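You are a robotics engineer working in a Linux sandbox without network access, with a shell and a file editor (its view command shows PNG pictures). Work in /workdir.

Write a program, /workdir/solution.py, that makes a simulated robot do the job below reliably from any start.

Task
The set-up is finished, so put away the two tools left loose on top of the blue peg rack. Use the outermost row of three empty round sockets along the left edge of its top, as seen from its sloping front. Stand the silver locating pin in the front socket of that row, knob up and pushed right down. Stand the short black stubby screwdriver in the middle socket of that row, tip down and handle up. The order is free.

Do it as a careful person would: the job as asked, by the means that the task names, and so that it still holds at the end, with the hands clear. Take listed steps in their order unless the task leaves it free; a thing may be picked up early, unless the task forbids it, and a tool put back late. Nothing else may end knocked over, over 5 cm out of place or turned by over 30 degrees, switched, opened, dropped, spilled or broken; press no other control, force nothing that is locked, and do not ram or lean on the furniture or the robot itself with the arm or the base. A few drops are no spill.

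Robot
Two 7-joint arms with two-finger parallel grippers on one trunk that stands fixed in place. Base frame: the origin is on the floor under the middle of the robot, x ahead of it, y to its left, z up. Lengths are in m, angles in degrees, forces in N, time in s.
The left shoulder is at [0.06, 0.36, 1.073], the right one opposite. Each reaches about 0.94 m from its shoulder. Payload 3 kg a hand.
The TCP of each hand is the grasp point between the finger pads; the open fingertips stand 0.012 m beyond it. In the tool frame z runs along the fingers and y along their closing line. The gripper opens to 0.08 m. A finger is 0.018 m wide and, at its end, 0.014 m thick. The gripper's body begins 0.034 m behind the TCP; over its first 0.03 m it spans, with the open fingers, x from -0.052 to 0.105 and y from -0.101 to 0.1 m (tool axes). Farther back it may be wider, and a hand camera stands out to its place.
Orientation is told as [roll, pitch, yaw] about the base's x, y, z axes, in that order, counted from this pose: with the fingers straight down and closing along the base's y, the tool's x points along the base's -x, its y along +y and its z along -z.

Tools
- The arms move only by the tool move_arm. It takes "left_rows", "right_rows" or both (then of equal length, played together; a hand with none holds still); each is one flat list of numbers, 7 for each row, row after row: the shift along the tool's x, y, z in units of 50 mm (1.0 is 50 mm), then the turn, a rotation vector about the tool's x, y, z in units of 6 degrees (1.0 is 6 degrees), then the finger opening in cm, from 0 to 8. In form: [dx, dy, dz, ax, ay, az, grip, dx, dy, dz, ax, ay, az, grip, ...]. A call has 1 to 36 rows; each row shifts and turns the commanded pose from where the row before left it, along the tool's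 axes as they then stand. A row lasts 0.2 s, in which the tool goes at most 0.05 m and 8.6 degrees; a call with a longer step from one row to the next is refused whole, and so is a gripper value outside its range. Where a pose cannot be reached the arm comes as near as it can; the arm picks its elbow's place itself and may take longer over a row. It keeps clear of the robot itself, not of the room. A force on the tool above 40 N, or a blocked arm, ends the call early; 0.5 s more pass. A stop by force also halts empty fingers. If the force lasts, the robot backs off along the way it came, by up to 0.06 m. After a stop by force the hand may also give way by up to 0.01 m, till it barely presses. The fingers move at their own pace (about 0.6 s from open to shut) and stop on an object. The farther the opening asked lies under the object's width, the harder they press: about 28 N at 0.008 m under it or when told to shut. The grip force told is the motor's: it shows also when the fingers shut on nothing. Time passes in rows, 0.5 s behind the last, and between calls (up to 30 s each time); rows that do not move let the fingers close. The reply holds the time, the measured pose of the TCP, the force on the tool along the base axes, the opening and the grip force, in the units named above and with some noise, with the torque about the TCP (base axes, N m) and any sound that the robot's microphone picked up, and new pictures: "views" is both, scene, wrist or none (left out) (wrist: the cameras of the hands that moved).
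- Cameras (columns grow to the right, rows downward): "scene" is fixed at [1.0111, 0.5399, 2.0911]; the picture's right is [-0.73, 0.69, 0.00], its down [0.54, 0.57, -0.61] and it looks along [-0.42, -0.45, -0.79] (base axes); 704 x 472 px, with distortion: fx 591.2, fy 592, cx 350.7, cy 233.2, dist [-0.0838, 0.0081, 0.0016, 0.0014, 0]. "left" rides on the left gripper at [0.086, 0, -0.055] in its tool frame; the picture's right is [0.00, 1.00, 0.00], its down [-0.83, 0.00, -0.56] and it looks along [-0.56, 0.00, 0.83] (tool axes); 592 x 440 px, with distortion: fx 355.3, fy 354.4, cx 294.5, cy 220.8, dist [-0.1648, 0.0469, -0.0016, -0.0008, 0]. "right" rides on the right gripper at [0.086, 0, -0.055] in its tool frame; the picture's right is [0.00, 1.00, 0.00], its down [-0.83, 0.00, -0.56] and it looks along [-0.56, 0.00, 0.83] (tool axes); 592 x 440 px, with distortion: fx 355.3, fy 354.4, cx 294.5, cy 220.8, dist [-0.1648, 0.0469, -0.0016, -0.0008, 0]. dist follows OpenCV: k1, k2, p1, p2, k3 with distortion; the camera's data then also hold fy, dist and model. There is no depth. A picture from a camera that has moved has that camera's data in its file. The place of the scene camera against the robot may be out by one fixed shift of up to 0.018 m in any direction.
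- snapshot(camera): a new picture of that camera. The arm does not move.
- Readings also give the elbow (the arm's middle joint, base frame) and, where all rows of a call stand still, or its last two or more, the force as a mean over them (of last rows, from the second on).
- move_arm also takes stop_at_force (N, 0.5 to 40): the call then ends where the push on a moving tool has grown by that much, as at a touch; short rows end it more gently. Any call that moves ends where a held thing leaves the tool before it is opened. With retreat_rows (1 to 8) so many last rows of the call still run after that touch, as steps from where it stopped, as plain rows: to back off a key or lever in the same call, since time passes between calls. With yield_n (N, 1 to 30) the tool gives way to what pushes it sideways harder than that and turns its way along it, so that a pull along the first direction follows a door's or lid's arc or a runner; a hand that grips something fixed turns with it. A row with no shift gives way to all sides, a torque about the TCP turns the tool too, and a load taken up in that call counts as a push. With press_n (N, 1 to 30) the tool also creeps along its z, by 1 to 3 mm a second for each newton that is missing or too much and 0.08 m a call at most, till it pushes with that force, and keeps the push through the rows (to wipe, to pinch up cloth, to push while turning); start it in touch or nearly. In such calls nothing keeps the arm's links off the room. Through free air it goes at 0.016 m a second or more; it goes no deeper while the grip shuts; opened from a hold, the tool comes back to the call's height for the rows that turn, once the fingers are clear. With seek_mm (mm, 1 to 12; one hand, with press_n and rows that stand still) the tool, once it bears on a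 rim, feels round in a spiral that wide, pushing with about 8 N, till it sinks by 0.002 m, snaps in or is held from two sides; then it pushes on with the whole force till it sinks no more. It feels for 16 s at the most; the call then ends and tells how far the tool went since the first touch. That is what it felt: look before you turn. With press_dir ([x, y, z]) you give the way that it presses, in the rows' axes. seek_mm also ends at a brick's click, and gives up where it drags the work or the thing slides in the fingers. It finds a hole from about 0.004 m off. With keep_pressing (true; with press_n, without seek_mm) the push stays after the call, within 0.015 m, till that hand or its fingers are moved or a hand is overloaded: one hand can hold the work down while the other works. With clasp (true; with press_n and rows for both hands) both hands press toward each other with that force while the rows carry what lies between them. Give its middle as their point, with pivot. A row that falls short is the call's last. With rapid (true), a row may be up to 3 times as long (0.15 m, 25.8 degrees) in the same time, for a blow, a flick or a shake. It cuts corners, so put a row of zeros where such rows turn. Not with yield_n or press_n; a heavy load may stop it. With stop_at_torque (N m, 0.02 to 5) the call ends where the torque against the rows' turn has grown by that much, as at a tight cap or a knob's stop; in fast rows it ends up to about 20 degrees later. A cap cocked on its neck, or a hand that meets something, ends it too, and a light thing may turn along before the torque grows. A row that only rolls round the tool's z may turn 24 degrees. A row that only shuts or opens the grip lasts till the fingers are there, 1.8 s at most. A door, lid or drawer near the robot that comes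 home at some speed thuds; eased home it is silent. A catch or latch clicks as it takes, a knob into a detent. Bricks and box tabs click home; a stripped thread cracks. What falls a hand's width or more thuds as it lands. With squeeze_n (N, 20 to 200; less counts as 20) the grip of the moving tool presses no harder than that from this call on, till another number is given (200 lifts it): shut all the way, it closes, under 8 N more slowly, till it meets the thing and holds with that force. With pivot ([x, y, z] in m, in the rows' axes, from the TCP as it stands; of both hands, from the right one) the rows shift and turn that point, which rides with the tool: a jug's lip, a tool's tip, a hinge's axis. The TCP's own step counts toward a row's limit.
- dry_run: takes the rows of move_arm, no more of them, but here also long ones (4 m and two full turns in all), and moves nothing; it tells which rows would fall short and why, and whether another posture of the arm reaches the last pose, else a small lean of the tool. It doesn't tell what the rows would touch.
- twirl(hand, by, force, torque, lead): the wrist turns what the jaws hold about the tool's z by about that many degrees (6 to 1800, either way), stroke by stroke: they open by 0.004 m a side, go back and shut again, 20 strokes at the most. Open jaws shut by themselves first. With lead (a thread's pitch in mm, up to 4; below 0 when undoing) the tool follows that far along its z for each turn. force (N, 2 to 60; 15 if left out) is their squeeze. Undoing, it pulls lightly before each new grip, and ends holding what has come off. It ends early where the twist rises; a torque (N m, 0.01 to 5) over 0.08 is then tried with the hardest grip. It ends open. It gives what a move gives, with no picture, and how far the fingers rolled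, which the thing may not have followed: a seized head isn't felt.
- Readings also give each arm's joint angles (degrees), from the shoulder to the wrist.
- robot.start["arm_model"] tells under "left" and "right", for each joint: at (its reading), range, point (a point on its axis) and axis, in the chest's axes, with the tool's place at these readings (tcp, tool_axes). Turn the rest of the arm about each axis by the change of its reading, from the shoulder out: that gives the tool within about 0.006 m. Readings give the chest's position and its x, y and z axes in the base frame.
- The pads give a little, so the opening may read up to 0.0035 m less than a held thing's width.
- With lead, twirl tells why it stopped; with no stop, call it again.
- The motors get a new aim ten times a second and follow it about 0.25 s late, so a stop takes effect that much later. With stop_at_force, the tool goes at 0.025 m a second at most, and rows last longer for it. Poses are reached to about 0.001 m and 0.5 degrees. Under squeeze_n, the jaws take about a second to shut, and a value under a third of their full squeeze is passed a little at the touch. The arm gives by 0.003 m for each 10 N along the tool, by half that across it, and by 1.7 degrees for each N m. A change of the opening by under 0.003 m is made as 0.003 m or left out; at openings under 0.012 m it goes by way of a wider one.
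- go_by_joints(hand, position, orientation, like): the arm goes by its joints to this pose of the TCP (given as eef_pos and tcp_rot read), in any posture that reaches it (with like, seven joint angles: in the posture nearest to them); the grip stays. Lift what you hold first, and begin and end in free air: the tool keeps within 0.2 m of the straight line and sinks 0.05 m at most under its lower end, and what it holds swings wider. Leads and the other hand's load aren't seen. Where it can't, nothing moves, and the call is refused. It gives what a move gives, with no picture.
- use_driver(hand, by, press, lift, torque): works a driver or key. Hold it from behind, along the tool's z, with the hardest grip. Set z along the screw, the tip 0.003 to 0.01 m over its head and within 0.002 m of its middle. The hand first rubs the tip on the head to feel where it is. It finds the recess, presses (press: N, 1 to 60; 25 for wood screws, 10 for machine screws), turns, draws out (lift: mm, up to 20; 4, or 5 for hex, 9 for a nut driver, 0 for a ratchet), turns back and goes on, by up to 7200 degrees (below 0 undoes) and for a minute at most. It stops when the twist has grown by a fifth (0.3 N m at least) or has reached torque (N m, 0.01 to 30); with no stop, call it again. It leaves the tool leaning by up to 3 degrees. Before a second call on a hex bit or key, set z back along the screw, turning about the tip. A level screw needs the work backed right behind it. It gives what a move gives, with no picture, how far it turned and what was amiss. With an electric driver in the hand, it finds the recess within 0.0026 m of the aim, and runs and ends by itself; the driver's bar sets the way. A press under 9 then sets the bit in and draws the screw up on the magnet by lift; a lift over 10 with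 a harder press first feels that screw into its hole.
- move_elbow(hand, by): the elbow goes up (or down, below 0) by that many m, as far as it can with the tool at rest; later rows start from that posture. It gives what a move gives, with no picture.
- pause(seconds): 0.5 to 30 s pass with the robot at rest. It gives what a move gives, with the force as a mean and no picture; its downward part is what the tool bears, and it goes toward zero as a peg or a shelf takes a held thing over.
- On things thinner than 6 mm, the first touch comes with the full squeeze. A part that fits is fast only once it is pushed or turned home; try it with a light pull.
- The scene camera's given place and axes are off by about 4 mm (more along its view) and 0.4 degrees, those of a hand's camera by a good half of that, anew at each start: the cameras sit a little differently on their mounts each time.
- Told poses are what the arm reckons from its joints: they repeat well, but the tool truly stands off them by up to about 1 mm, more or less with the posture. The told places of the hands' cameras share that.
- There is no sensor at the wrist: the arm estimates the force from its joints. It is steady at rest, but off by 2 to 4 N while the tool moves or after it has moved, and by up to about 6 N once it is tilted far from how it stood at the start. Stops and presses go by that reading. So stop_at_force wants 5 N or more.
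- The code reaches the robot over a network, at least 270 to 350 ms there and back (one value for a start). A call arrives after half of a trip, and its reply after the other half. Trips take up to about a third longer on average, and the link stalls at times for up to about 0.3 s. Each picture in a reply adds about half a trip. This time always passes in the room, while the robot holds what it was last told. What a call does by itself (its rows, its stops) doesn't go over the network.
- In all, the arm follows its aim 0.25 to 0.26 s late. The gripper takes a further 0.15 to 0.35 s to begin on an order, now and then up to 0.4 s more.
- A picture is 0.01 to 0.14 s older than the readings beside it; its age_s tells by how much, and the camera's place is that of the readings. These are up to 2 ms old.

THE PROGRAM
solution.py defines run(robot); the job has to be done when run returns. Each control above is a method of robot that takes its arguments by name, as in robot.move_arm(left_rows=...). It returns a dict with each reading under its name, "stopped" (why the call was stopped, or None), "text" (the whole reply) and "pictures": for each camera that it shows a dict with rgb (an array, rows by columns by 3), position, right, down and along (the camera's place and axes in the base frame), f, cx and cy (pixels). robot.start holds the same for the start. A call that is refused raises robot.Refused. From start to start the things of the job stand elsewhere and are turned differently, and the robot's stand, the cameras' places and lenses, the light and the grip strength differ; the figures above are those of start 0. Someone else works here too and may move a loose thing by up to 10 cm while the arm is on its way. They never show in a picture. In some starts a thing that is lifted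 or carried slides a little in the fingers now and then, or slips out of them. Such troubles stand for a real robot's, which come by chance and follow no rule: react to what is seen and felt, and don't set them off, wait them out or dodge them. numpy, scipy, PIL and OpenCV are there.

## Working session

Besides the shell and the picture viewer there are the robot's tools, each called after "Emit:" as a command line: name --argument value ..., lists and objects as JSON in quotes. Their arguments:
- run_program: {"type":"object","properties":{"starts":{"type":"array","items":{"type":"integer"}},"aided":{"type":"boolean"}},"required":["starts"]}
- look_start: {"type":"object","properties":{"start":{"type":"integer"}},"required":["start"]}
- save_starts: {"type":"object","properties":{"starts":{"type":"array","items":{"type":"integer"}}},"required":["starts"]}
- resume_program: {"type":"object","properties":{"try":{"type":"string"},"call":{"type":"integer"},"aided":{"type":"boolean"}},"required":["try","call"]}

Start 0 reads:
time_s: 0.0
left_eef_pos: [0.5171, 0.2749, 1.3051]
left_tcp_rot: [0.0, 0.0, 0.0]
left_ft_force: [0.0, 0.0, 0.0]
left_wrist_torque: [0.0, 0.0, 0.0]
left_gripper_width: 0.0802
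left_gripper_force: 0.0
left_joint angles: [5.8, -14.6, 4.0, 100.0, 1.0, 94.5, 9.7]
left_elbow: [0.06, 0.354, 1.4]
right_eef_pos: [0.3983, -0.0991, 1.3694]
right_tcp_rot: [0.0, 0.0, 0.0]
right_ft_force: [0.0, 0.0, 0.0]
right_wrist_torque: [0.0, 0.0, 0.0]
right_gripper_width: 0.0802
right_gripper_force: 0.0
right_joint angles: [24.0, -17.0, 10.4, 91.9, 3.1, 104.8, 34.7]
right_elbow: [0.041, -0.3522, 1.3989]
chest position: [0.0001, -0.0001, 1.0731]
chest axes: [[1.0, 0.0, 0.0], [0.0, 1.0, 0.0], [0.0, 0.0, 1.0]]
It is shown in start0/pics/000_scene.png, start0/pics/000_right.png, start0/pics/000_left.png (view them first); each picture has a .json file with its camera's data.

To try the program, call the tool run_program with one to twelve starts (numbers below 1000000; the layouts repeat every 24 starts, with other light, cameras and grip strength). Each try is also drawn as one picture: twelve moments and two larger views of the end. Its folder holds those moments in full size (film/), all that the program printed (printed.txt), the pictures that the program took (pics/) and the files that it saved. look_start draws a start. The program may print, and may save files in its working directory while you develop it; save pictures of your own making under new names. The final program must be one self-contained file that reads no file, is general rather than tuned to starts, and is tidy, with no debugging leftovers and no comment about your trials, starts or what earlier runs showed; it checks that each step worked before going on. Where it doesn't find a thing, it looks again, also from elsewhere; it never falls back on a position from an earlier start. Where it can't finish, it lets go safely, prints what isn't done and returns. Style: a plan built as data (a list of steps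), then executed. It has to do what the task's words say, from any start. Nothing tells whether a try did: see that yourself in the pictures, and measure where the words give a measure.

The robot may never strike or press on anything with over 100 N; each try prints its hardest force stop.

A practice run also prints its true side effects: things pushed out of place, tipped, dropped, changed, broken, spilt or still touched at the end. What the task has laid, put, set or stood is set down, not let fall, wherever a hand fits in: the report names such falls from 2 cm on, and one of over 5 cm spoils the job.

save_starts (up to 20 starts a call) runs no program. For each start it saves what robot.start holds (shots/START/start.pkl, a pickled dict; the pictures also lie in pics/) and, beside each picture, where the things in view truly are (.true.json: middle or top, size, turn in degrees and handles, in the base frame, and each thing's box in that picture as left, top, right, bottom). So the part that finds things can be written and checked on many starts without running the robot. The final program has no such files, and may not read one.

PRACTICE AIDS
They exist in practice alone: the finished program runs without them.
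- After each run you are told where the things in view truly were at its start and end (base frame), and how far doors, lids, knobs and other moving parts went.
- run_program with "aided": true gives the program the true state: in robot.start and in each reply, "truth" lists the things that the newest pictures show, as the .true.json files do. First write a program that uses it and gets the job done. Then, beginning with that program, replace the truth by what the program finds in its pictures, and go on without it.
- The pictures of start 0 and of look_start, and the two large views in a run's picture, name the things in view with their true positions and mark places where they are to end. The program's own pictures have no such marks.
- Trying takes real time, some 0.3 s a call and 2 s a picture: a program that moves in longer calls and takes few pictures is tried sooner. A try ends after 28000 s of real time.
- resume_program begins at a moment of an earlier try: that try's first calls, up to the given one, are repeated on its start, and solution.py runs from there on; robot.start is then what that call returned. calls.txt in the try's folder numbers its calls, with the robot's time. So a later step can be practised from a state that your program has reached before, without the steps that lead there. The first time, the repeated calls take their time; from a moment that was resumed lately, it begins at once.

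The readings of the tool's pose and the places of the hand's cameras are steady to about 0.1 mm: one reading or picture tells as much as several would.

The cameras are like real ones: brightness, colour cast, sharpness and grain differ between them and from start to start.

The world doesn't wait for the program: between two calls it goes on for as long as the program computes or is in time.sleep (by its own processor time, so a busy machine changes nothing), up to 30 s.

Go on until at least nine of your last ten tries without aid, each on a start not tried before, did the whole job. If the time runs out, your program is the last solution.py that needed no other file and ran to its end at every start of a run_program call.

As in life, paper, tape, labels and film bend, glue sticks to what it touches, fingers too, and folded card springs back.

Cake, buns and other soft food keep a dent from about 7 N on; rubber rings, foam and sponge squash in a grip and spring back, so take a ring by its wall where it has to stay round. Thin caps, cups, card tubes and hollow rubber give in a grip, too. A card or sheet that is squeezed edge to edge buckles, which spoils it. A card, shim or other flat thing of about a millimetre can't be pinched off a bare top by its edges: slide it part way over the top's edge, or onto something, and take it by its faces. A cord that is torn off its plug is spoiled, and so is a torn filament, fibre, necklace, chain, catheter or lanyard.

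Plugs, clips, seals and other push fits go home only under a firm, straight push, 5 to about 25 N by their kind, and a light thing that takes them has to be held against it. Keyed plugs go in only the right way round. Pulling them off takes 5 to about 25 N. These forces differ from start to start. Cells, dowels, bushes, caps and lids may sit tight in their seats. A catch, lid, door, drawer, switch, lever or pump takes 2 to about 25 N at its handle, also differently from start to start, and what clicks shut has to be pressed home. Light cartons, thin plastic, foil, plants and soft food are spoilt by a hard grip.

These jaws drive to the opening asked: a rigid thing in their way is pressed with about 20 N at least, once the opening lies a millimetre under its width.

```bash
cd /workdir; ls -laR . | head -50; cat start0/pics/*.json
```

```text
.:
total 16
drwxr-xr-x  4 agent agent 4096 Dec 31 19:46 .
drwxr-xr-x 22 root  root  4096 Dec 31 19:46 ..
drwxr-xr-x  2 agent agent 4096 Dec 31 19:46 pics
drwxr-xr-x  3 agent agent 4096 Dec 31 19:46 start0

./pics:
total 8
drwxr-xr-x 2 agent agent 4096 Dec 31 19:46 .
drwxr-xr-x 4 agent agent 4096 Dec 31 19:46 ..

./start0:
total 12
drwxr-xr-x 3 agent agent 4096 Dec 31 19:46 .
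drwxr-xr-x 4 agent agent 4096 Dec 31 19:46 ..
drwxr-xr-x 2 agent agent 4096 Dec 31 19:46 pics

./start0/pics:
total 1324
drwxr-xr-x 2 agent agent   4096 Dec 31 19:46 .
drwxr-xr-x 3 agent agent   4096 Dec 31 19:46 ..
-rw-r--r-- 1 agent agent    270 Jan  1  1970 000_left.json
-rw-r--r-- 1 agent agent 326357 Jan  1  1970 000_left.png
-rw-r--r-- 1 agent agent    277 Jan  1  1970 000_right.json
-rw-r--r-- 1 agent agent 435447 Jan  1  1970 000_right.png
-rw-r--r-- 1 agent agent    276 Jan  1  1970 000_scene.json
-rw-r--r-- 1 agent agent 568997 Jan  1  1970 000_scene.png
{"position": [0.432, 0.2746, 1.36], "right": [-0.0008, 1.0, 0.0002], "down": [0.827, 0.0005, 0.5621], "along": [0.5621, 0.0006, -0.827], "f": 355.3, "cx": 294.5, "cy": 220.8, "fy": 354.4, "dist": [-0.1648, 0.0469, -0.0016, -0.0008, 0], "model": "radial", "age_s": 0.044}{"position": [0.3129, -0.0995, 1.4235], "right": [-0.0009, 1.0, -0.0002], "down": [0.8275, 0.0008, 0.5613], "along": [0.5613, 0.0004, -0.8275], "f": 355.3, "cx": 294.5, "cy": 220.8, "fy": 354.4, "dist": [-0.1648, 0.0469, -0.0016, -0.0008, 0], "model": "radial", "age_s": 0.045}{"position": [1.0111, 0.5399, 2.0911], "right": [-0.7259, 0.6877, 0.0], "down": [0.5429, 0.5731, -0.6138], "along": [-0.4222, -0.4456, -0.7894], "f": 591.2, "cx": 350.7, "cy": 233.2, "fy": 592.0, "dist": [-0.0838, 0.0081, 0.0016, 0.0014, 0], "model": "radial", "age_s": 0.109}
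```

View /workdir/start0/pics/000_scene.png

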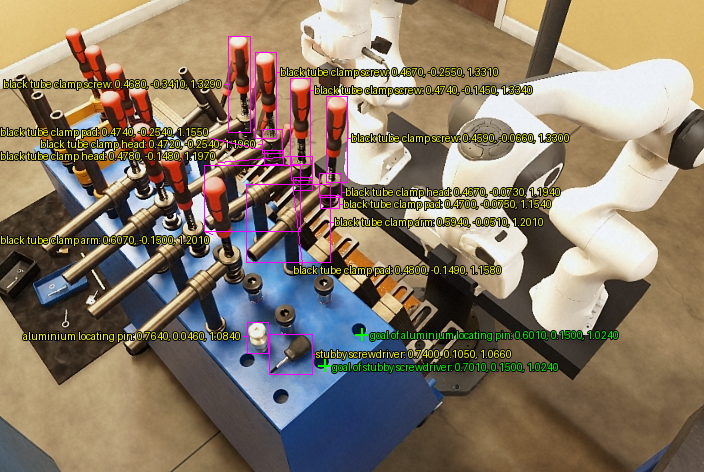

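View /workdir/start0/pics/000_right.png

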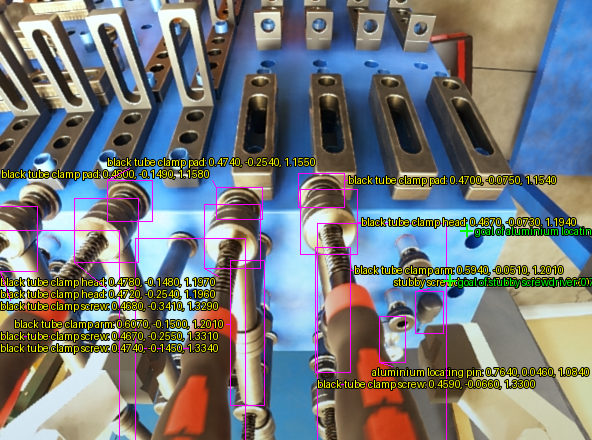

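View /workdir/start0/pics/000_left.png

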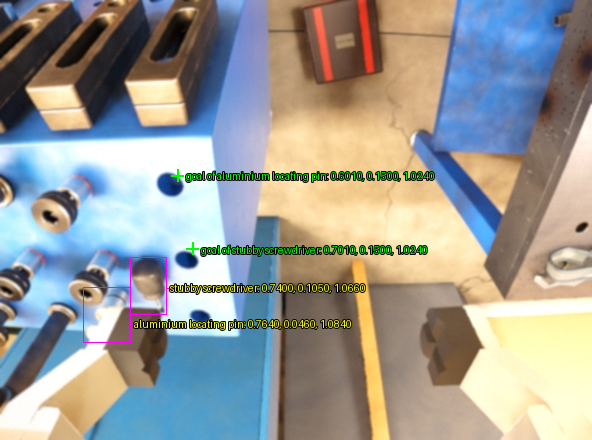

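Emit:
save_starts --starts '[0,1,2,3,4,5,6,7,8,9,10,11,12,13,14,15,16,17,18,19]'

```text
shots/0: start.pkl, pics/000_scene.true.json, pics/000_right.true.json, pics/000_left.true.json
shots/1: start.pkl, pics/000_scene.true.json, pics/000_right.true.json, pics/000_left.true.json
shots/2: start.pkl, pics/000_scene.true.json, pics/000_right.true.json, pics/000_left.true.json
shots/3: start.pkl, pics/000_scene.true.json, pics/000_right.true.json, pics/000_left.true.json
shots/4: start.pkl, pics/000_scene.true.json, pics/000_right.true.json, pics/000_left.true.json
shots/5: start.pkl, pics/000_scene.true.json, pics/000_right.true.json, pics/000_left.true.json
shots/6: start.pkl, pics/000_scene.true.json, pics/000_right.true.json, pics/000_left.true.json
shots/7: start.pkl, pics/000_scene.true.json, pics/000_right.true.json, pics/000_left.true.json
shots/8: start.pkl, pics/000_scene.true.json, pics/000_right.true.json, pics/000_left.true.json
shots/9: start.pkl, pics/000_scene.true.json, pics/000_right.true.json, pics/000_left.true.json
shots/10: start.pkl, pics/000_scene.true.json, pics/000_right.true.json, pics/000_left.true.json
shots/11: start.pkl, pics/000_scene.true.json, pics/000_right.true.json, pics/000_left.true.json
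shots/12: start.pkl, pics/000_scene.true.json, pics/000_right.true.json, pics/000_left.true.json
shots/13: start.pkl, pics/000_scene.true.json, pics/000_right.true.json, pics/000_left.true.json
shots/14: start.pkl, pics/000_scene.true.json, pics/000_right.true.json, pics/000_left.true.json
shots/15: start.pkl, pics/000_scene.true.json, pics/000_right.true.json, pics/000_left.true.json
shots/16: start.pkl, pics/000_scene.true.json, pics/000_right.true.json, pics/000_left.true.json
shots/17: start.pkl, pics/000_scene.true.json, pics/000_right.true.json, pics/000_left.true.json
shots/18: start.pkl, pics/000_scene.true.json, pics/000_right.true.json, pics/000_left.true.json
shots/19: start.pkl, pics/000_scene.true.json, pics/000_right.true.json, pics/000_left.true.json
```

```bash
cd /workdir; ls -R shots | head -30; nproc; free -g; python3 -c "import cv2, scipy, numpy; print(cv2.__version__, scipy.__version__, numpy.__version__)"; pip list 2>/dev/null
```

```text
shots:
0
1
10
11
12
13
14
15
16
17
18
19
2
3
4
5
6
7
8
9

shots/0:
pics
start.pkl

shots/0/pics:
000_left.json
000_left.png
000_left.true.json
2
               total        used        free      shared  buff/cache   available
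Mem:               3           0           3           0           0           3
Swap:              0           0           0
4.12.0 1.16.1 2.3.5
```

Emit:
save_starts --starts '[20,21,22,23,24,25,26,27,28,29,30,31,32,33,34,35,36,37,38,39]'

```text
shots/20: start.pkl, pics/000_scene.true.json, pics/000_right.true.json, pics/000_left.true.json
shots/21: start.pkl, pics/000_scene.true.json, pics/000_right.true.json, pics/000_left.true.json
shots/22: start.pkl, pics/000_scene.true.json, pics/000_right.true.json, pics/000_left.true.json
shots/23: start.pkl, pics/000_scene.true.json, pics/000_right.true.json, pics/000_left.true.json
shots/24: start.pkl, pics/000_scene.true.json, pics/000_right.true.json, pics/000_left.true.json
shots/25: start.pkl, pics/000_scene.true.json, pics/000_right.true.json, pics/000_left.true.json
shots/26: start.pkl, pics/000_scene.true.json, pics/000_right.true.json, pics/000_left.true.json
shots/27: start.pkl, pics/000_scene.true.json, pics/000_right.true.json, pics/000_left.true.json
shots/28: start.pkl, pics/000_scene.true.json, pics/000_right.true.json, pics/000_left.true.json
shots/29: start.pkl, pics/000_scene.true.json, pics/000_right.true.json, pics/000_left.true.json
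shots/30: start.pkl, pics/000_scene.true.json, pics/000_right.true.json, pics/000_left.true.json
shots/31: start.pkl, pics/000_scene.true.json, pics/000_right.true.json, pics/000_left.true.json
shots/32: start.pkl, pics/000_scene.true.json, pics/000_right.true.json, pics/000_left.true.json
shots/33: start.pkl, pics/000_scene.true.json, pics/000_right.true.json, pics/000_left.true.json
shots/34: start.pkl, pics/000_scene.true.json, pics/000_right.true.json, pics/000_left.true.json
shots/35: start.pkl, pics/000_scene.true.json, pics/000_right.true.json, pics/000_left.true.json
shots/36: start.pkl, pics/000_scene.true.json, pics/000_right.true.json, pics/000_left.true.json
shots/37: start.pkl, pics/000_scene.true.json, pics/000_right.true.json, pics/000_left.true.json
shots/38: start.pkl, pics/000_scene.true.json, pics/000_right.true.json, pics/000_left.true.json
shots/39: start.pkl, pics/000_scene.true.json, pics/000_right.true.json, pics/000_left.true.json
```

```bash
cd /workdir; cat shots/0/pics/000_scene.true.json; echo; cat shots/0/pics/000_left.true.json; python3 -c "
import pickle
s=pickle.load(open('shots/0/start.pkl','rb'))
for k,v in s.items():
    if k=='pictures':
        for c,p in v.items(): print(c,{a:(b if a!='rgb' else b.shape) for a,b in p.items()})
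    else: print(k,repr(v))
"
```

```text
{"time_s": 0.0, "things": [{"name": "aluminium locating pin", "centre": [0.764, 0.046, 1.084], "size": [0.033, 0.033, 0.068], "yaw": -17.0, "tilt": 0, "foot_top_z": [1.05, 1.118], "box": [247, 322, 268, 353]}, {"name": "front end socket", "top": [0.601, 0.15, 1.024], "size": [0.029, 0.029], "yaw": -90.0}, {"name": "stubby screwdriver", "centre": [0.74, 0.105, 1.066], "size": [0.095, 0.036, 0.033], "yaw": 0.0, "tilt": 0, "foot_top_z": [1.05, 1.083], "handles": [[0.714, 0.105, 1.066]], "box": [269, 334, 312, 374]}, {"name": "centre end socket", "top": [0.701, 0.15, 1.024], "size": [0.029, 0.029], "yaw": -90.0}, {"name": "black tube clamp screw", "centre": [0.459, -0.066, 1.33], "handles": [[0.456, -0.064, 1.373]], "moves": "turns", "axis": [0.06, -0.05, -1.0], "pivot": [0.471, -0.075, 1.144], "now": 0.0, "shut_open": [-540.0, 4680.0], "box": [326, 96, 347, 182]}, {"name": "black tube clamp screw", "centre": [0.474, -0.145, 1.334], "handles": [[0.472, -0.144, 1.378]], "moves": "turns", "axis": [0.03, -0.02, -1.0], "pivot": [0.48, -0.149, 1.149], "now": 0.0, "shut_open": [-360.0, 4860.0], "box": [290, 78, 310, 164]}, {"name": "black tube clamp screw", "centre": [0.467, -0.255, 1.331], "handles": [[0.466, -0.255, 1.375]], "moves": "turns", "axis": [0.04, 0.01, -1.0], "pivot": [0.474, -0.254, 1.145], "now": 0.0, "shut_open": [-630.0, 4590.0], "box": [255, 52, 276, 138]}, {"name": "black tube clamp head", "centre": [0.467, -0.073, 1.194], "moves": "turns", "axis": [0.98, 0.17, 0.05], "pivot": [0.467, -0.073, 1.194], "now": -0.0, "shut_open": [-166.0, 174.0], "box": [319, 173, 341, 197]}, {"name": "black tube clamp head", "centre": [0.478, -0.148, 1.197], "moves": "turns", "axis": [1.0, -0.01, 0.03], "pivot": [0.478, -0.148, 1.197], "now":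 -0.0, "shut_open": [-169.0, 171.0], "box": [291, 156, 312, 180]}, {"name": "black tube clamp pad", "centre": [0.47, -0.075, 1.154], "moves": "slides", "axis": [0.06, -0.05, -1.0], "now": 0.0, "shut_open": [-0.007, 0.053], "box": [320, 195, 339, 208]}, {"name": "black tube clamp pad", "centre": [0.48, -0.149, 1.158], "moves": "slides", "axis": [0.03, -0.02, -1.0], "now": 0.0, "shut_open": [-0.005, 0.054], "box": [293, 177, 312, 190]}, {"name": "black tube clamp head", "centre": [0.472, -0.254, 1.196], "moves": "turns", "axis": [1.0, 0.03, 0.04], "pivot": [0.472, -0.254, 1.196], "now": 0.0, "shut_open": [-170.0, 170.0], "box": [262, 129, 282, 153]}, {"name": "black tube clamp screw", "centre": [0.468, -0.341, 1.329], "handles": [[0.466, -0.34, 1.373]], "moves": "turns", "axis": [0.03, -0.04, -1.0], "pivot": [0.474, -0.349, 1.143], "now": 0.0, "shut_open": [-810.0, 4410.0], "box": [228, 36, 250, 132]}, {"name": "black tube clamp arm", "centre": [0.594, -0.051, 1.201], "handles": [[0.678, -0.037, 1.206]], "moves": "slides", "axis": [-0.98, -0.17, -0.05], "now": 0.0, "shut_open": [-0.083, 0.087], "box": [246, 184, 330, 262]}, {"name": "black tube clamp arm", "centre": [0.607, -0.15, 1.201], "handles": [[0.692, -0.151, 1.204]], "moves": "slides", "axis": [-1.0, 0.01, -0.03], "now": 0.0, "shut_open": [-0.073, 0.097], "box": [204, 165, 300, 231]}, {"name": "black tube clamp pad", "centre": [0.474, -0.254, 1.155], "moves": "slides", "axis": [0.04, 0.01, -1.0], "now": 0.0, "shut_open": [-0.008, 0.052], "box": [264, 150, 283, 164]}]}
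{"time_s": 0.0, "things": [{"name": "aluminium locating pin", "centre": [0.764, 0.046, 1.084], "size": [0.033, 0.033, 0.068], "yaw": -17.0, "tilt": 0, "foot_top_z": [1.05, 1.118], "box": [83, 287, 130, 342]}, {"name": "front end socket", "top": [0.601, 0.15, 1.024], "size": [0.029, 0.029], "yaw": -90.0}, {"name": "stubby screwdriver", "centre": [0.74, 0.105, 1.066], "size": [0.095, 0.036, 0.033], "yaw": 0.0, "tilt": 0, "foot_top_z": [1.05, 1.083], "handles": [[0.714, 0.105, 1.066]], "box": [130, 257, 166, 314]}, {"name": "centre end socket", "top": [0.701, 0.15, 1.024], "size": [0.029, 0.029], "yaw": -90.0}, {"name": "black tube clamp screw", "centre": [0.459, -0.066, 1.33], "handles": [[0.456, -0.064, 1.373]], "moves": "turns", "axis": [0.06, -0.05, -1.0], "pivot": [0.471, -0.075, 1.144], "now": 0.0, "shut_open": [-540.0, 4680.0]}, {"name": "black tube clamp screw", "centre": [0.474, -0.145, 1.334], "handles": [[0.472, -0.144, 1.378]], "moves": "turns", "axis": [0.03, -0.02, -1.0], "pivot": [0.48, -0.149, 1.149], "now": 0.0, "shut_open": [-360.0, 4860.0]}, {"name": "black tube clamp screw", "centre": [0.467, -0.255, 1.331], "handles": [[0.466, -0.255, 1.375]], "moves": "turns", "axis": [0.04, 0.01, -1.0], "pivot": [0.474, -0.254, 1.145], "now": 0.0, "shut_open": [-630.0, 4590.0]}, {"name": "black tube clamp head", "centre": [0.467, -0.073, 1.194], "moves": "turns", "axis": [0.98, 0.17, 0.05], "pivot": [0.467, -0.073, 1.194], "now": -0.0, "shut_open": [-166.0, 174.0]}, {"name": "black tube clamp head", "centre": [0.478, -0.148, 1.197], "moves": "turns", "axis": [1.0, -0.01, 0.03], "pivot": [0.478, -0.148, 1.197], "now": -0.0, "shut_open": [-169.0, 171.0]}, {"name": "black tube clamp pad", "centre": [0.47, -0.075, 1.154], "moves": "slides", "axis": [0.06, -0.05, -1.0], "now":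 0.0, "shut_open": [-0.007, 0.053]}, {"name": "black tube clamp pad", "centre": [0.48, -0.149, 1.158], "moves": "slides", "axis": [0.03, -0.02, -1.0], "now": 0.0, "shut_open": [-0.005, 0.054]}, {"name": "black tube clamp head", "centre": [0.472, -0.254, 1.196], "moves": "turns", "axis": [1.0, 0.03, 0.04], "pivot": [0.472, -0.254, 1.196], "now": 0.0, "shut_open": [-170.0, 170.0]}, {"name": "black tube clamp screw", "centre": [0.468, -0.341, 1.329], "handles": [[0.466, -0.34, 1.373]], "moves": "turns", "axis": [0.03, -0.04, -1.0], "pivot": [0.474, -0.349, 1.143], "now": 0.0, "shut_open": [-810.0, 4410.0]}, {"name": "black tube clamp arm", "centre": [0.594, -0.051, 1.201], "handles": [[0.678, -0.037, 1.206]], "moves": "slides", "axis": [-0.98, -0.17, -0.05], "now": 0.0, "shut_open": [-0.083, 0.087]}, {"name": "black tube clamp arm", "centre": [0.607, -0.15, 1.201], "handles": [[0.692, -0.151, 1.204]], "moves": "slides", "axis": [-1.0, 0.01, -0.03], "now": 0.0, "shut_open": [-0.073, 0.097]}, {"name": "black tube clamp pad", "centre": [0.474, -0.254, 1.155], "moves": "slides", "axis": [0.04, 0.01, -1.0], "now": 0.0, "shut_open": [-0.008, 0.052]}]}stopped None
text 'time_s: 0.0\nleft_eef_pos: [0.5171, 0.2749, 1.3051]\nleft_tcp_rot: [0.0, 0.0, 0.0]\nleft_ft_force: [0.0, 0.0, 0.0]\nleft_wrist_torque: [0.0, 0.0, 0.0]\nleft_gripper_width: 0.0802\nleft_gripper_force: 0.0\nleft_joint angles: [5.8, -14.6, 4.0, 100.0, 1.0, 94.5, 9.7]\nleft_elbow: [0.06, 0.354, 1.4]\nright_eef_pos: [0.3983, -0.0991, 1.3694]\nright_tcp_rot: [0.0, 0.0, 0.0]\nright_ft_force: [0.0, 0.0, 0.0]\nright_wrist_torque: [0.0, 0.0, 0.0]\nright_gripper_width: 0.0802\nright_gripper_force: 0.0\nright_joint angles: [24.0, -17.0, 10.4, 91.9, 3.1, 104.8, 34.7]\nright_elbow: [0.041, -0.3522, 1.3989]\nchest position: [0.0001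, -0.0001, 1.0731]\nchest axes: [[1.0, 0.0, 0.0], [0.0, 1.0, 0.0], [0.0, 0.0, 1.0]]'
time_s 0.0
left_eef_pos [0.5171, 0.2749, 1.3051]
left_tcp_rot [0.0, 0.0, 0.0]
left_ft_force [0.0, 0.0, 0.0]
left_wrist_torque [0.0, 0.0, 0.0]
left_gripper_width 0.0802
left_gripper_force 0.0
left_joint angles [5.8, -14.6, 4.0, 100.0, 1.0, 94.5, 9.7]
left_elbow [0.06, 0.354, 1.4]
right_eef_pos [0.3983, -0.0991, 1.3694]
right_tcp_rot [0.0, 0.0, 0.0]
right_ft_force [0.0, 0.0, 0.0]
right_wrist_torque [0.0, 0.0, 0.0]
right_gripper_width 0.0802
right_gripper_force 0.0
right_joint angles [24.0, -17.0, 10.4, 91.9, 3.1, 104.8, 34.7]
right_elbow [0.041, -0.3522, 1.3989]
chest position [0.0001, -0.0001, 1.0731]
chest axes [[1.0, 0.0, 0.0], [0.0, 1.0, 0.0], [0.0, 0.0, 1.0]]
scene {'position': array([1.0111, 0.5399, 2.0911]), 'right': array([-0.7259,  0.6877,  0.    ]), 'down': array([ 0.5429,  0.5731, -0.6138]), 'along': array([-0.4222, -0.4456, -0.7894]), 'f': 591.2, 'cx': 350.7, 'cy': 233.2, 'fy': 592.0, 'dist': array([-0.0838,  0.0081,  0.0016,  0.0014,  0.    ]), 'model': 'radial', 'age_s': 0.109, 'rgb': (472, 704, 3)}
right {'position': array([ 0.3129, -0.0995,  1.4235]), 'right': array([-9.e-04,  1.e+00, -2.e-04]), 'down': array([8.275e-01, 8.000e-04, 5.613e-01]), 'along': array([ 5.613e-01,  4.000e-04, -8.275e-01]), 'f': 355.3, 'cx': 294.5, 'cy': 220.8, 'fy': 354.4, 'dist': array([-0.1648,  0.0469, -0.0016, -0.0008,  0.    ]), 'model': 'radial', 'age_s': 0.045, 'rgb': (440, 592, 3)}
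left {'position': array([0.432 , 0.2746, 1.36  ]), 'right': array([-8.e-04,  1.e+00,  2.e-04]), 'down': array([8.270e-01, 5.000e-04, 5.621e-01]), 'along': array([ 5.621e-01,  6.000e-04, -8.270e-01]), 'f': 355.3, 'cx': 294.5, 'cy': 220.8, 'fy': 354.4, 'dist': array([-0.1648,  0.0469, -0.0016, -0.0008,  0.    ]), 'model': 'radial', 'age_s': 0.044, 'rgb': (440, 592, 3)}
arm_model {'left': {'at': [5.76, -14.58, 3.96, 100.01, 1.0, 94.53, 9.68], 'range': [[-164.0, 164.0], [-99.0, 99.0], [-164.0, 164.0], [6.0, 174.0], [-164.0, 164.0], [-33.0, 179.0], [-209.0, 119.0]], 'point': [[0.06, 0.36, 0.0], [0.06, 0.36, 0.0], [-0.0192, 0.368, 0.3058], [0.0595, 0.3543, 0.3265], [0.4302, 0.2897, 0.4392], [0.4302, 0.2897, 0.4392], [0.5169, 0.2749, 0.3322]], 'axis': [[0.0, 0.0, -1.0], [0.1004, 0.9949, 0.0], [0.2505, -0.0253, -0.9678], [0.1666, 0.9859, 0.0174], [-0.9827, 0.1675, -0.0792], [0.168, 0.9858, 0.0], [-0.0001, 0.0001, 1.0]], 'slides': [False, False, False, False, False, False, False], 'tcp': [0.517, 0.2749, 0.2322], 'tool_axes': [[-1.0, -0.0001, -0.0001], [-0.0001, 1.0, -0.0001], [0.0001, -0.0001, -1.0]]}, 'right': {'at': [23.96, -16.99, 10.38, 91.95, 3.13, 104.8, 34.68], 'range': [[-164.0, 164.0], [-99.0, 99.0], [-164.0, 164.0], [6.0, 174.0], [-164.0, 164.0], [-33.0, 179.0], [-209.0, 119.0]], 'point': [[0.06, -0.36, 0.0], [0.06, -0.36, 0.0], [-0.0244, -0.3975, 0.3022], [0.0405, -0.3524, 0.3259], [0.326, -0.1493, 0.5034], [0.326, -0.1493, 0.5034], [0.3983, -0.0992, 0.3963]], 'axis': [[0.0, 0.0, 1.0], [-0.4062, 0.9138, 0.0], [-0.267, -0.1187, 0.9564], [-0.557, 0.8289, -0.0526], [0.7951, 0.5504, 0.2547], [-0.5693, 0.8222, 0.0002], [-0.0007, -0.0003, -1.0]], 'slides': [False, False, False, False, False, False, False], 'tcp': [0.3982, -0.0992, 0.2963], 'tool_axes': [[-1.0, -0.0003, 0.0007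], [-0.0003, 1.0, -0.0003], [-0.0007, -0.0003, -1.0]]}}
```

```bash
cd /workdir; cat > tab.py <<'E'
import pickle, json, numpy as np
for i in range(40):
    s=pickle.load(open(f'shots/{i}/start.pkl','rb'))
    T={}
    for c in ['scene','left','right']:
        for t in json.load(open(f'shots/{i}/pics/000_{c}.true.json'))['things']:
            T.setdefault(t['name'],t)
    print(i,'L',s['left_eef_pos'],s['left_tcp_rot'],'R',s['right_eef_pos'],'chest',s['chest position'],'cam',s['pictures']['scene']['position'], s['pictures']['scene']['along'])
    for n in T:
        if 'clamp' in n: continue
        t=T[n]; print('     ',n,{k:v for k,v in t.items() if k not in('name','box')})
E
python3 tab.py | head -125
python3 -c "
from PIL import Image
for c in ['scene','left']:
  for k in range(2):
    ims=[Image.open(f'shots/{i}/pics/000_{c}.png') for i in range(k*12,k*12+12)]
    w,h=ims[0].size
    M=Image.new('RGB',(w*3,h*4))
    for j,im in enumerate(ims): M.paste(im.resize((w,h)),((j%3)*w,(j//3)*h))
    M.save(f'm_{c}{k}.png')
"
```

```text
0 L [0.5171, 0.2749, 1.3051] [0.0, 0.0, 0.0] R [0.3983, -0.0991, 1.3694] chest [0.0001, -0.0001, 1.0731] cam [1.0111 0.5399 2.0911] [-0.4222 -0.4456 -0.7894]
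      aluminium locating pin {'centre': [0.764, 0.046, 1.084], 'size': [0.033, 0.033, 0.068], 'yaw': -17.0, 'tilt': 0, 'foot_top_z': [1.05, 1.118]}
      front end socket {'top': [0.601, 0.15, 1.024], 'size': [0.029, 0.029], 'yaw': -90.0}
      stubby screwdriver {'centre': [0.74, 0.105, 1.066], 'size': [0.095, 0.036, 0.033], 'yaw': 0.0, 'tilt': 0, 'foot_top_z': [1.05, 1.083], 'handles': [[0.714, 0.105, 1.066]]}
      centre end socket {'top': [0.701, 0.15, 1.024], 'size': [0.029, 0.029], 'yaw': -90.0}
1 L [0.5542, 0.2918, 1.3447] [0.0, 0.1, 0.0] R [0.402, -0.0833, 1.3584] chest [-0.0001, -0.0001, 1.0729] cam [ 0.9307 -0.2484  1.8059] [-0.4592  0.3901 -0.7981]
      aluminium locating pin {'centre': [0.691, 0.109, 1.084], 'size': [0.033, 0.033, 0.068], 'yaw': -27.0, 'tilt': 0, 'foot_top_z': [1.05, 1.118]}
      front end socket {'top': [0.651, 0.1, 1.024], 'size': [0.029, 0.029], 'yaw': -90.0}
      stubby screwdriver {'centre': [0.792, 0.089, 1.066], 'size': [0.095, 0.036, 0.033], 'yaw': -141.0, 'tilt': 0, 'foot_top_z': [1.05, 1.083], 'handles': [[0.812, 0.106, 1.066]]}
      centre end socket {'top': [0.751, 0.1, 1.024], 'size': [0.029, 0.029], 'yaw': -90.0}
2 L [0.3958, 0.2807, 1.3932] [0.0, 0.0, 0.0] R [0.475, -0.0966, 1.3688] chest [-0.0001, -0.0, 1.073] cam [1.1618 0.2623 1.7997] [-0.6415 -0.1421 -0.7538]
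      aluminium locating pin {'centre': [0.725, 0.228, 1.084], 'size': [0.033, 0.033, 0.068], 'yaw': -7.0, 'tilt': 0, 'foot_top_z': [1.05, 1.118]}
      front end socket {'top': [0.701, 0.2, 1.024], 'size': [0.029, 0.029], 'yaw': -90.0}
      stubby screwdriver {'centre': [0.854, 0.193, 1.066], 'size': [0.095, 0.036, 0.033], 'yaw': -158.0, 'tilt': 0, 'foot_top_z': [1.05, 1.083], 'handles': [[0.878, 0.202, 1.066]]}
      centre end socket {'top': [0.801, 0.2, 1.024], 'size': [0.029, 0.029], 'yaw': -90.0}
3 L [0.4272, 0.335, 1.3853] [0.0, 0.0, 0.0] R [0.4792, -0.0743, 1.3376] chest [0.0001, -0.0001, 1.0731] cam [ 1.3472 -0.3884  1.9378] [-0.6526  0.4453 -0.613 ]
      aluminium locating pin {'centre': [0.853, 0.182, 1.084], 'size': [0.033, 0.033, 0.068], 'yaw': -124.0, 'tilt': 0, 'foot_top_z': [1.05, 1.118]}
      front end socket {'top': [0.701, 0.15, 1.024], 'size': [0.029, 0.029], 'yaw': -90.0}
      stubby screwdriver {'centre': [0.767, 0.166, 1.066], 'size': [0.095, 0.036, 0.033], 'yaw': -77.0, 'tilt': 0, 'foot_top_z': [1.05, 1.083], 'handles': [[0.762, 0.191, 1.066]]}
      centre end socket {'top': [0.801, 0.15, 1.024], 'size': [0.029, 0.029], 'yaw': -90.0}
4 L [0.3941, 0.3442, 1.3505] [0.0, 0.0, 0.0] R [0.4018, -0.0878, 1.396] chest [-0.0, 0.0, 1.0731] cam [0.9232 0.538  1.7584] [-0.5535 -0.4737 -0.685 ]
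      aluminium locating pin {'centre': [0.646, 0.205, 1.084], 'size': [0.033, 0.033, 0.068], 'yaw': 153.0, 'tilt': 0, 'foot_top_z': [1.05, 1.118]}
      front end socket {'top': [0.601, 0.2, 1.024], 'size': [0.029, 0.029], 'yaw': -90.0}
      stubby screwdriver {'centre': [0.744, 0.19, 1.066], 'size': [0.095, 0.036, 0.033], 'yaw': 38.0, 'tilt': 0, 'foot_top_z': [1.05, 1.083], 'handles': [[0.724, 0.174, 1.066]]}
      centre end socket {'top': [0.701, 0.2, 1.024], 'size': [0.029, 0.029], 'yaw': -90.0}
5 L [0.4548, 0.3262, 1.2959] [0.0, 0.0, 0.1] R [0.4711, -0.1155, 1.3794] chest [0.0001, -0.0, 1.0729] cam [ 1.0709 -0.2402  1.7694] [-0.5753  0.3599 -0.7345]
      aluminium locating pin {'centre': [0.771, 0.098, 1.084], 'size': [0.033, 0.033, 0.068], 'yaw': -111.0, 'tilt': 0, 'foot_top_z': [1.05, 1.118]}
      front end socket {'top': [0.701, 0.1, 1.024], 'size': [0.029, 0.029], 'yaw': -90.0}
      stubby screwdriver {'centre': [0.85, 0.108, 1.066], 'size': [0.095, 0.036, 0.033], 'yaw': 103.0, 'tilt': 0, 'foot_top_z': [1.05, 1.083], 'handles': [[0.856, 0.083, 1.066]]}
      centre end socket {'top': [0.801, 0.1, 1.024], 'size': [0.029, 0.029], 'yaw': -90.0}
6 L [0.457, 0.328, 1.3457] [0.0, 0.0, 0.0] R [0.4083, -0.0416, 1.3711] chest [-0.0002, 0.0, 1.0731] cam [1.1253 0.0098 1.7262] [-0.6772  0.1237 -0.7253]
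      aluminium locating pin {'centre': [0.664, 0.222, 1.084], 'size': [0.033, 0.033, 0.068], 'yaw': -175.0, 'tilt': 0, 'foot_top_z': [1.05, 1.118]}
      front end socket {'top': [0.601, 0.2, 1.024], 'size': [0.029, 0.029], 'yaw': -90.0}
      stubby screwdriver {'centre': [0.823, 0.114, 1.066], 'size': [0.095, 0.036, 0.033], 'yaw': -99.0, 'tilt': 0, 'foot_top_z': [1.05, 1.083], 'handles': [[0.827, 0.139, 1.066]]}
      centre end socket {'top': [0.701, 0.2, 1.024], 'size': [0.029, 0.029], 'yaw': -90.0}
7 L [0.4543, 0.3302, 1.3943] [0.0, 0.0, 0.0] R [0.4, -0.0947, 1.3827] chest [0.0, -0.0, 1.073] cam [1.1412 0.0272 1.7871] [-0.669   0.0838 -0.7385]
      aluminium locating pin {'centre': [0.682, 0.09, 1.084], 'size': [0.033, 0.033, 0.068], 'yaw': -12.0, 'tilt': 0, 'foot_top_z': [1.05, 1.118]}
      front end socket {'top': [0.651, 0.1, 1.024], 'size': [0.029, 0.029], 'yaw': -90.0}
      stubby screwdriver {'centre': [0.805, 0.104, 1.066], 'size': [0.095, 0.036, 0.033], 'yaw': -111.0, 'tilt': 0, 'foot_top_z': [1.05, 1.083], 'handles': [[0.814, 0.128, 1.066]]}
      centre end socket {'top': [0.751, 0.1, 1.024], 'size': [0.029, 0.029], 'yaw': -90.0}
8 L [0.505, 0.3586, 1.3498] [0.0, 0.0, 0.0] R [0.4046, -0.07, 1.3765] chest [0.0001, -0.0001, 1.0729] cam [ 0.9841 -0.2497  1.6953] [-0.5974  0.4471 -0.6657]
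      aluminium locating pin {'centre': [0.664, 0.165, 1.084], 'size': [0.033, 0.033, 0.068], 'yaw': 14.0, 'tilt': 0, 'foot_top_z': [1.05, 1.118]}
      front end socket {'top': [0.601, 0.15, 1.024], 'size': [0.029, 0.029], 'yaw': -90.0}
      stubby screwdriver {'centre': [0.752, 0.148, 1.066], 'size': [0.095, 0.036, 0.033], 'yaw': 73.0, 'tilt': 0, 'foot_top_z': [1.05, 1.083], 'handles': [[0.745, 0.123, 1.066]]}
      centre end socket {'top': [0.701, 0.15, 1.024], 'size': [0.029, 0.029], 'yaw': -90.0}
9 L [0.54, 0.3261, 1.3216] [0.0, 0.0, 0.0] R [0.3962, -0.1079, 1.3928] chest [-0.0, 0.0001, 1.0731] cam [0.9126 0.5143 1.8394] [-0.393  -0.5498 -0.7371]
      aluminium locating pin {'centre': [0.811, 0.051, 1.084], 'size': [0.033, 0.033, 0.068], 'yaw': -122.0, 'tilt': 0, 'foot_top_z': [1.05, 1.118]}
      front end socket {'top': [0.651, 0.15, 1.024], 'size': [0.029, 0.029], 'yaw': -90.0}
      stubby screwdriver {'centre': [0.813, 0.164, 1.066], 'size': [0.095, 0.036, 0.033], 'yaw': -37.0, 'tilt': 0, 'foot_top_z': [1.05, 1.083], 'handles': [[0.792, 0.179, 1.066]]}
      centre end socket {'top': [0.751, 0.15, 1.024], 'size': [0.029, 0.029], 'yaw': -90.0}
10 L [0.5812, 0.3424, 1.3025] [0.0, 0.0, 0.0] R [0.4048, -0.0673, 1.3526] chest [-0.0001, -0.0001, 1.073] cam [ 1.3865 -0.0788  1.9836] [-0.6936  0.1691 -0.7002]
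      aluminium locating pin {'centre': [0.812, 0.177, 1.084], 'size': [0.033, 0.033, 0.068], 'yaw': 101.0, 'tilt': 0, 'foot_top_z': [1.05, 1.118]}
      front end socket {'top': [0.651, 0.15, 1.024], 'size': [0.029, 0.029], 'yaw': -90.0}
      stubby screwdriver {'centre': [0.691, 0.153, 1.066], 'size': [0.095, 0.036, 0.033], 'yaw': -95.0, 'tilt': 0, 'foot_top_z': [1.05, 1.083], 'handles': [[0.693, 0.179, 1.066]]}
      centre end socket {'top': [0.751, 0.15, 1.024], 'size': [0.029, 0.029], 'yaw': -90.0}
11 L [0.5207, 0.3091, 1.3681] [0.0, 0.0, 0.0] R [0.3978, -0.1028, 1.3299] chest [-0.0001, -0.0, 1.073] cam [0.9706 0.498  1.7867] [-0.48   -0.5114 -0.7128]
      aluminium locating pin {'centre': [0.675, 0.122, 1.084], 'size': [0.033, 0.033, 0.068], 'yaw': -84.0, 'tilt': 0, 'foot_top_z': [1.05, 1.118]}
      front end socket {'top': [0.651, 0.15, 1.024], 'size': [0.029, 0.029], 'yaw': -90.0}
      stubby screwdriver {'centre': [0.837, 0.105, 1.066], 'size': [0.095, 0.036, 0.033], 'yaw': 128.0, 'tilt': 0, 'foot_top_z': [1.05, 1.083], 'handles': [[0.853, 0.085, 1.066]]}
      centre end socket {'top': [0.751, 0.15, 1.024], 'size': [0.029, 0.029], 'yaw': -90.0}
12 L [0.4155, 0.3445, 1.304] [0.0, 0.1, -0.3] R [0.3992, -0.0947, 1.357] chest [0.0001, -0.0002, 1.073] cam [0.872  0.5213 1.8091] [-0.4191 -0.4711 -0.7761]
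      aluminium locating pin {'centre': [0.707, 0.158, 1.084], 'size': [0.033, 0.033, 0.068], 'yaw': -41.0, 'tilt': 0, 'foot_top_z': [1.05, 1.118]}
      front end socket {'top': [0.601, 0.2, 1.024], 'size': [0.029, 0.029], 'yaw': -90.0}
      stubby screwdriver {'centre': [0.82, 0.218, 1.066], 'size': [0.095, 0.036, 0.033], 'yaw': 99.0, 'tilt': 0, 'foot_top_z': [1.05, 1.083], 'handles': [[0.824, 0.192, 1.066]]}
      centre end socket {'top': [0.701, 0.2, 1.024], 'size': [0.029, 0.029], 'yaw': -90.0}
13 L [0.4971, 0.3207, 1.3448] [0.0, -0.1, -0.1] R [0.3981, -0.0997, 1.3679] chest [0.0001, 0.0001, 1.0729] cam [1.1007 0.0323 1.8196] [-0.6095  0.0721 -0.7895]
      aluminium locating pin {'centre': [0.694, 0.178, 1.084], 'size': [0.033, 0.033, 0.068], 'yaw': 29.0, 'tilt': 0, 'foot_top_z': [1.05, 1.118]}
      front end socket {'top': [0.651, 0.15, 1.024], 'size': [0.029, 0.029], 'yaw': -90.0}
      stubby screwdriver {'centre': [0.816, 0.135, 1.066], 'size': [0.095, 0.036, 0.033], 'yaw': -106.0, 'tilt': 0, 'foot_top_z': [1.05, 1.083], 'handles': [[0.823, 0.16, 1.066]]}
      centre end socket {'top': [0.751, 0.15, 1.024], 'size': [0.029, 0.029], 'yaw': -90.0}
14 L [0.413, 0.2546, 1.3732] [0.0, 0.0, 0.0] R [0.3295, -0.0639, 1.3172] chest [-0.0, -0.0001, 1.0729] cam [ 0.9916 -0.2179  1.7046] [-0.6025  0.3967 -0.6925]
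      aluminium locating pin {'centre': [0.704, 0.181, 1.084], 'size': [0.033, 0.033, 0.068], 'yaw': -168.0, 'tilt': 0, 'foot_top_z': [1.05, 1.118]}
      front end socket {'top': [0.601, 0.15, 1.024], 'size': [0.029, 0.029], 'yaw': -90.0}
      stubby screwdriver {'centre': [0.761, 0.069, 1.066], 'size': [0.095, 0.036, 0.033], 'yaw': 87.0, 'tilt': 0, 'foot_top_z': [1.05, 1.083], 'handles': [[0.76, 0.043, 1.066]]}
      centre end socket {'top': [0.701, 0.15, 1.024], 'size': [0.029, 0.029], 'yaw': -90.0}
15 L [0.4522, 0.3312, 1.319] [0.0, 0.0, 0.0] R [0.4069, -0.0553, 1.3608] chest [-0.0, 0.0001, 1.073] cam [ 1.0033 -0.2792  1.7147] [-0.5533  0.4864 -0.6763]
      aluminium locating pin {'centre': [0.719, 0.16, 1.084], 'size': [0.033, 0.033, 0.068], 'yaw': 21.0, 'tilt': 0, 'foot_top_z': [1.05, 1.118]}
      front end socket {'top': [0.651, 0.15, 1.024], 'size': [0.029, 0.029], 'yaw': -90.0}
      stubby screwdriver {'centre': [0.808, 0.146, 1.066], 'size': [0.095, 0.036, 0.033], 'yaw': 77.0, 'tilt': 0, 'foot_top_z': [1.05, 1.083], 'handles': [[0.802, 0.121, 1.066]]}
      centre end socket {'top': [0.751, 0.15, 1.024], 'size': [0.029, 0.029], 'yaw': -90.0}
16 L [0.469, 0.4198, 1.2947] [0.0, 0.0, 0.0] R [0.4076, -0.0513, 1.3254] chest [0.0, -0.0001, 1.0728] cam [1.3301 0.7158 1.8591] [-0.6805 -0.4339 -0.5904]
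      aluminium locating pin {'centre': [0.828, 0.194, 1.084], 'size': [0.033, 0.033, 0.068], 'yaw': 96.0, 'tilt': 0, 'foot_top_z': [1.05, 1.118]}
      front end socket {'top': [0.601, 0.2, 1.024], 'size': [0.029, 0.029], 'yaw': -90.0}
      stubby screwdriver {'centre': [0.636, 0.184, 1.066], 'size': [0.095, 0.036, 0.033], 'yaw': -123.0, 'tilt': 0, 'foot_top_z': [1.05, 1.083], 'handles': [[0.65, 0.206, 1.066]]}
      centre end socket {'top': [0.701, 0.2, 1.024], 'size': [0.029, 0.029], 'yaw': -90.0}
17 L [0.5284, 0.3642, 1.2942] [0.0, 0.1, 0.0] R [0.404, -0.0716, 1.3002] chest [0.0, 0.0, 1.0731] cam [1.1669 0.0662 1.764 ] [-0.6701  0.0815 -0.7378]
      aluminium locating pin {'centre': [0.683, 0.209, 1.084], 'size': [0.033, 0.033, 0.068], 'yaw': -70.0, 'tilt': 0, 'foot_top_z': [1.05, 1.118]}
      front end socket {'top': [0.651, 0.2, 1.024], 'size': [0.029, 0.029], 'yaw': -90.0}
      stubby screwdriver {'centre': [0.84, 0.189, 1.066], 'size': [0.095, 0.036, 0.033], 'yaw': 114.0, 'tilt': 0, 'foot_top_z': [1.05, 1.083], 'handles': [[0.851, 0.165, 1.066]]}
      centre end socket {'top': [0.751, 0.2, 1.024], 'size': [0.029, 0.029], 'yaw': -90.0}
18 L [0.4965, 0.3549, 1.4015] [0.0, 0.0, 0.0] R [0.4792, -0.0763, 1.3201] chest [0.0003, -0.0, 1.0731] cam [0.8472 0.5632 1.83  ] [-0.308  -0.5352 -0.7866]
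      aluminium locating pin {'centre': [0.747, 0.158, 1.084], 'size': [0.033, 0.033, 0.068], 'yaw': -19.0, 'tilt': 0, 'foot_top_z': [1.05, 1.118]}
      front end socket {'top': [0.701, 0.2, 1.024], 'size': [0.029, 0.029], 'yaw': -90.0}
      stubby screwdriver {'centre': [0.857, 0.197, 1.066], 'size': [0.095, 0.036, 0.033], 'yaw': 106.0, 'tilt': 0, 'foot_top_z': [1.05, 1.083], 'handles': [[0.864, 0.172, 1.066]]}
      centre end socket {'top': [0.801, 0.2, 1.024], 'size': [0.029, 0.029], 'yaw': -90.0}
19 L [0.3982, 0.2767, 1.4029] [0.0, 0.0, 0.0] R [0.4575, -0.1611, 1.3723] chest [0.0, -0.0001, 1.0731] cam [ 1.0377 -0.1568  1.802 ] [-0.6419  0.2149 -0.736 ]
      aluminium locating pin {'centre': [0.686, 0.128, 1.084], 'size': [0.033, 0.033, 0.068], 'yaw': -110.0, 'tilt': 0, 'foot_top_z': [1.05, 1.118]}
      front end socket {'top': [0.651, 0.1, 1.024], 'size': [0.029, 0.029], 'yaw': -90.0}
      stubby screwdriver {'centre': [0.706, 0.061, 1.066], 'size': [0.095, 0.036, 0.033], 'yaw': -8.0, 'tilt': 0, 'foot_top_z': [1.05, 1.083], 'handles': [[0.68, 0.064, 1.066]]}
      centre end socket {'top': [0.751, 0.1, 1.024], 'size': [0.029, 0.029], 'yaw': -90.0}
20 L [0.3986, 0.3426, 1.315] [0.0, 0.1, 0.0] R [0.4072, -0.0485, 1.3629] chest [-0.0, -0.0001, 1.0731] cam [0.6576 0.749  1.7073] [-0.0581 -0.7932 -0.6062]
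      aluminium locating pin {'centre': [0.755, 0.225, 1.084], 'size': [0.033, 0.033, 0.068], 'yaw': 155.0, 'tilt': 0, 'foot_top_z': [1.05, 1.118]}
      front end socket {'top': [0.701, 0.2, 1.024], 'size': [0.029, 0.029], 'yaw': -90.0}
      stubby screwdriver {'centre': [0.856, 0.203, 1.066], 'size': [0.095, 0.036, 0.033], 'yaw': 146.0, 'tilt': 0, 'foot_top_z': [1.05, 1.083], 'handles': [[0.878, 0.188, 1.066]]}
      centre end socket {'top': [0.801, 0.2, 1.024], 'size': [0.029, 0.029], 'yaw': -90.0}
21 L [0.4327, 0.2202, 1.3933] [0.1, 0.0, 0.0] R [0.3866, -0.1387, 1.3647] chest [0.0001, -0.0, 1.0731] cam [0.6505 0.6472 1.6779] [-0.0673 -0.8167 -0.5731]
      aluminium locating pin {'centre': [0.726, 0.005, 1.084], 'size': [0.033, 0.033, 0.068], 'yaw': -161.0, 'tilt': 0, 'foot_top_z': [1.05, 1.118]}
      front end socket {'top': [0.651, 0.05, 1.024], 'size': [0.029, 0.029], 'yaw': -90.0}
      stubby screwdriver {'centre': [0.819, 0.062, 1.066], 'size': [0.095, 0.036, 0.033], 'yaw': 120.0, 'tilt': 0, 'foot_top_z': [1.05, 1.083], 'handles': [[0.832, 0.04, 1.066]]}
      centre end socket {'top': [0.751, 0.05, 1.024], 'size': [0.029, 0.029], 'yaw': -90.0}
22 L [0.4925, 0.3959, 1.3486] [0.0, 0.0, 0.0] R [0.3951, -0.1103, 1.3599] chest [0.0, -0.0, 1.0731] cam [1.2414 0.1161 1.7683] [-0.7119  0.0297 -0.7016]
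      aluminium locating pin {'centre': [0.701, 0.171, 1.084], 'size': [0.033, 0.033, 0.068], 'yaw': 68.0, 'tilt': 0, 'foot_top_z': [1.05, 1.118]}
      front end socket {'top': [0.651, 0.15, 1.024], 'size': [0.029, 0.029], 'yaw': -90.0}
      stubby screwdriver {'centre': [0.841, 0.092, 1.066], 'size': [0.095, 0.036, 0.033], 'yaw': -17.0, 'tilt': 0, 'foot_top_z': [1.05, 1.083], 'handles': [[0.816, 0.1, 1.066]]}
      centre end socket {'top': [0.751, 0.15, 1.024], 'size': [0.029, 0.029], 'yaw': -90.0}
23 L [0.5275, 0.3067, 1.3256] [0.0, 0.0, 0.0] R [0.4948, -0.1512, 1.3634] chest [0.0001, -0.0, 1.0731] cam [ 0.9203 -0.2781  1.8381] [-0.3189  0.5422 -0.7774]
      aluminium locating pin {'centre': [0.798, 0.184, 1.084], 'size': [0.033, 0.033, 0.068], 'yaw': -14.0, 'tilt': 0, 'foot_top_z': [1.05, 1.118]}
      front end socket {'top': [0.701, 0.15, 1.024], 'size': [0.029, 0.029], 'yaw': -90.0}
      stubby screwdriver {'centre': [0.864, 0.145, 1.066], 'size': [0.095, 0.036, 0.033], 'yaw': 100.0, 'tilt': 0, 'foot_top_z': [1.05, 1.083], 'handles': [[0.869, 0.119, 1.066]]}
      centre end socket {'top': [0.801, 0.15, 1.024], 'size': [0.029, 0.029], 'yaw': -90.0}
24 L [0.4258, 0.2333, 1.3939] [0.0, 0.0, 0.0] R [0.3285, -0.0656, 1.3212] chest [-0.0002, 0.0001, 1.0728] cam [ 1.0217 -0.2293  1.6771] [-0.6604  0.3915 -0.6408]
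      aluminium locating pin {'centre': [0.764, 0.046, 1.084], 'size': [0.033, 0.033, 0.068], 'yaw': -17.0, 'tilt': 0, 'foot_top_z': [1.05, 1.118]}
      front end socket {'top': [0.601, 0.15, 1.024], 'size': [0.029, 0.029], 'yaw': -90.0}
      stubby screwdriver {'centre': [0.74, 0.105, 1.066], 'size': [0.095, 0.036, 0.033], 'yaw': 0.0, 'tilt': 0, 'foot_top_z': [1.05, 1.083], 'handles': [[0.714, 0.105, 1.066]]}
      centre end socket {'top': [0.701, 0.15, 1.024], 'size': [0.029, 0.029], 'yaw': -90.0}Exception ignored on flushing sys.stdout:
BrokenPipeError: [Errno 32] Broken pipe
```

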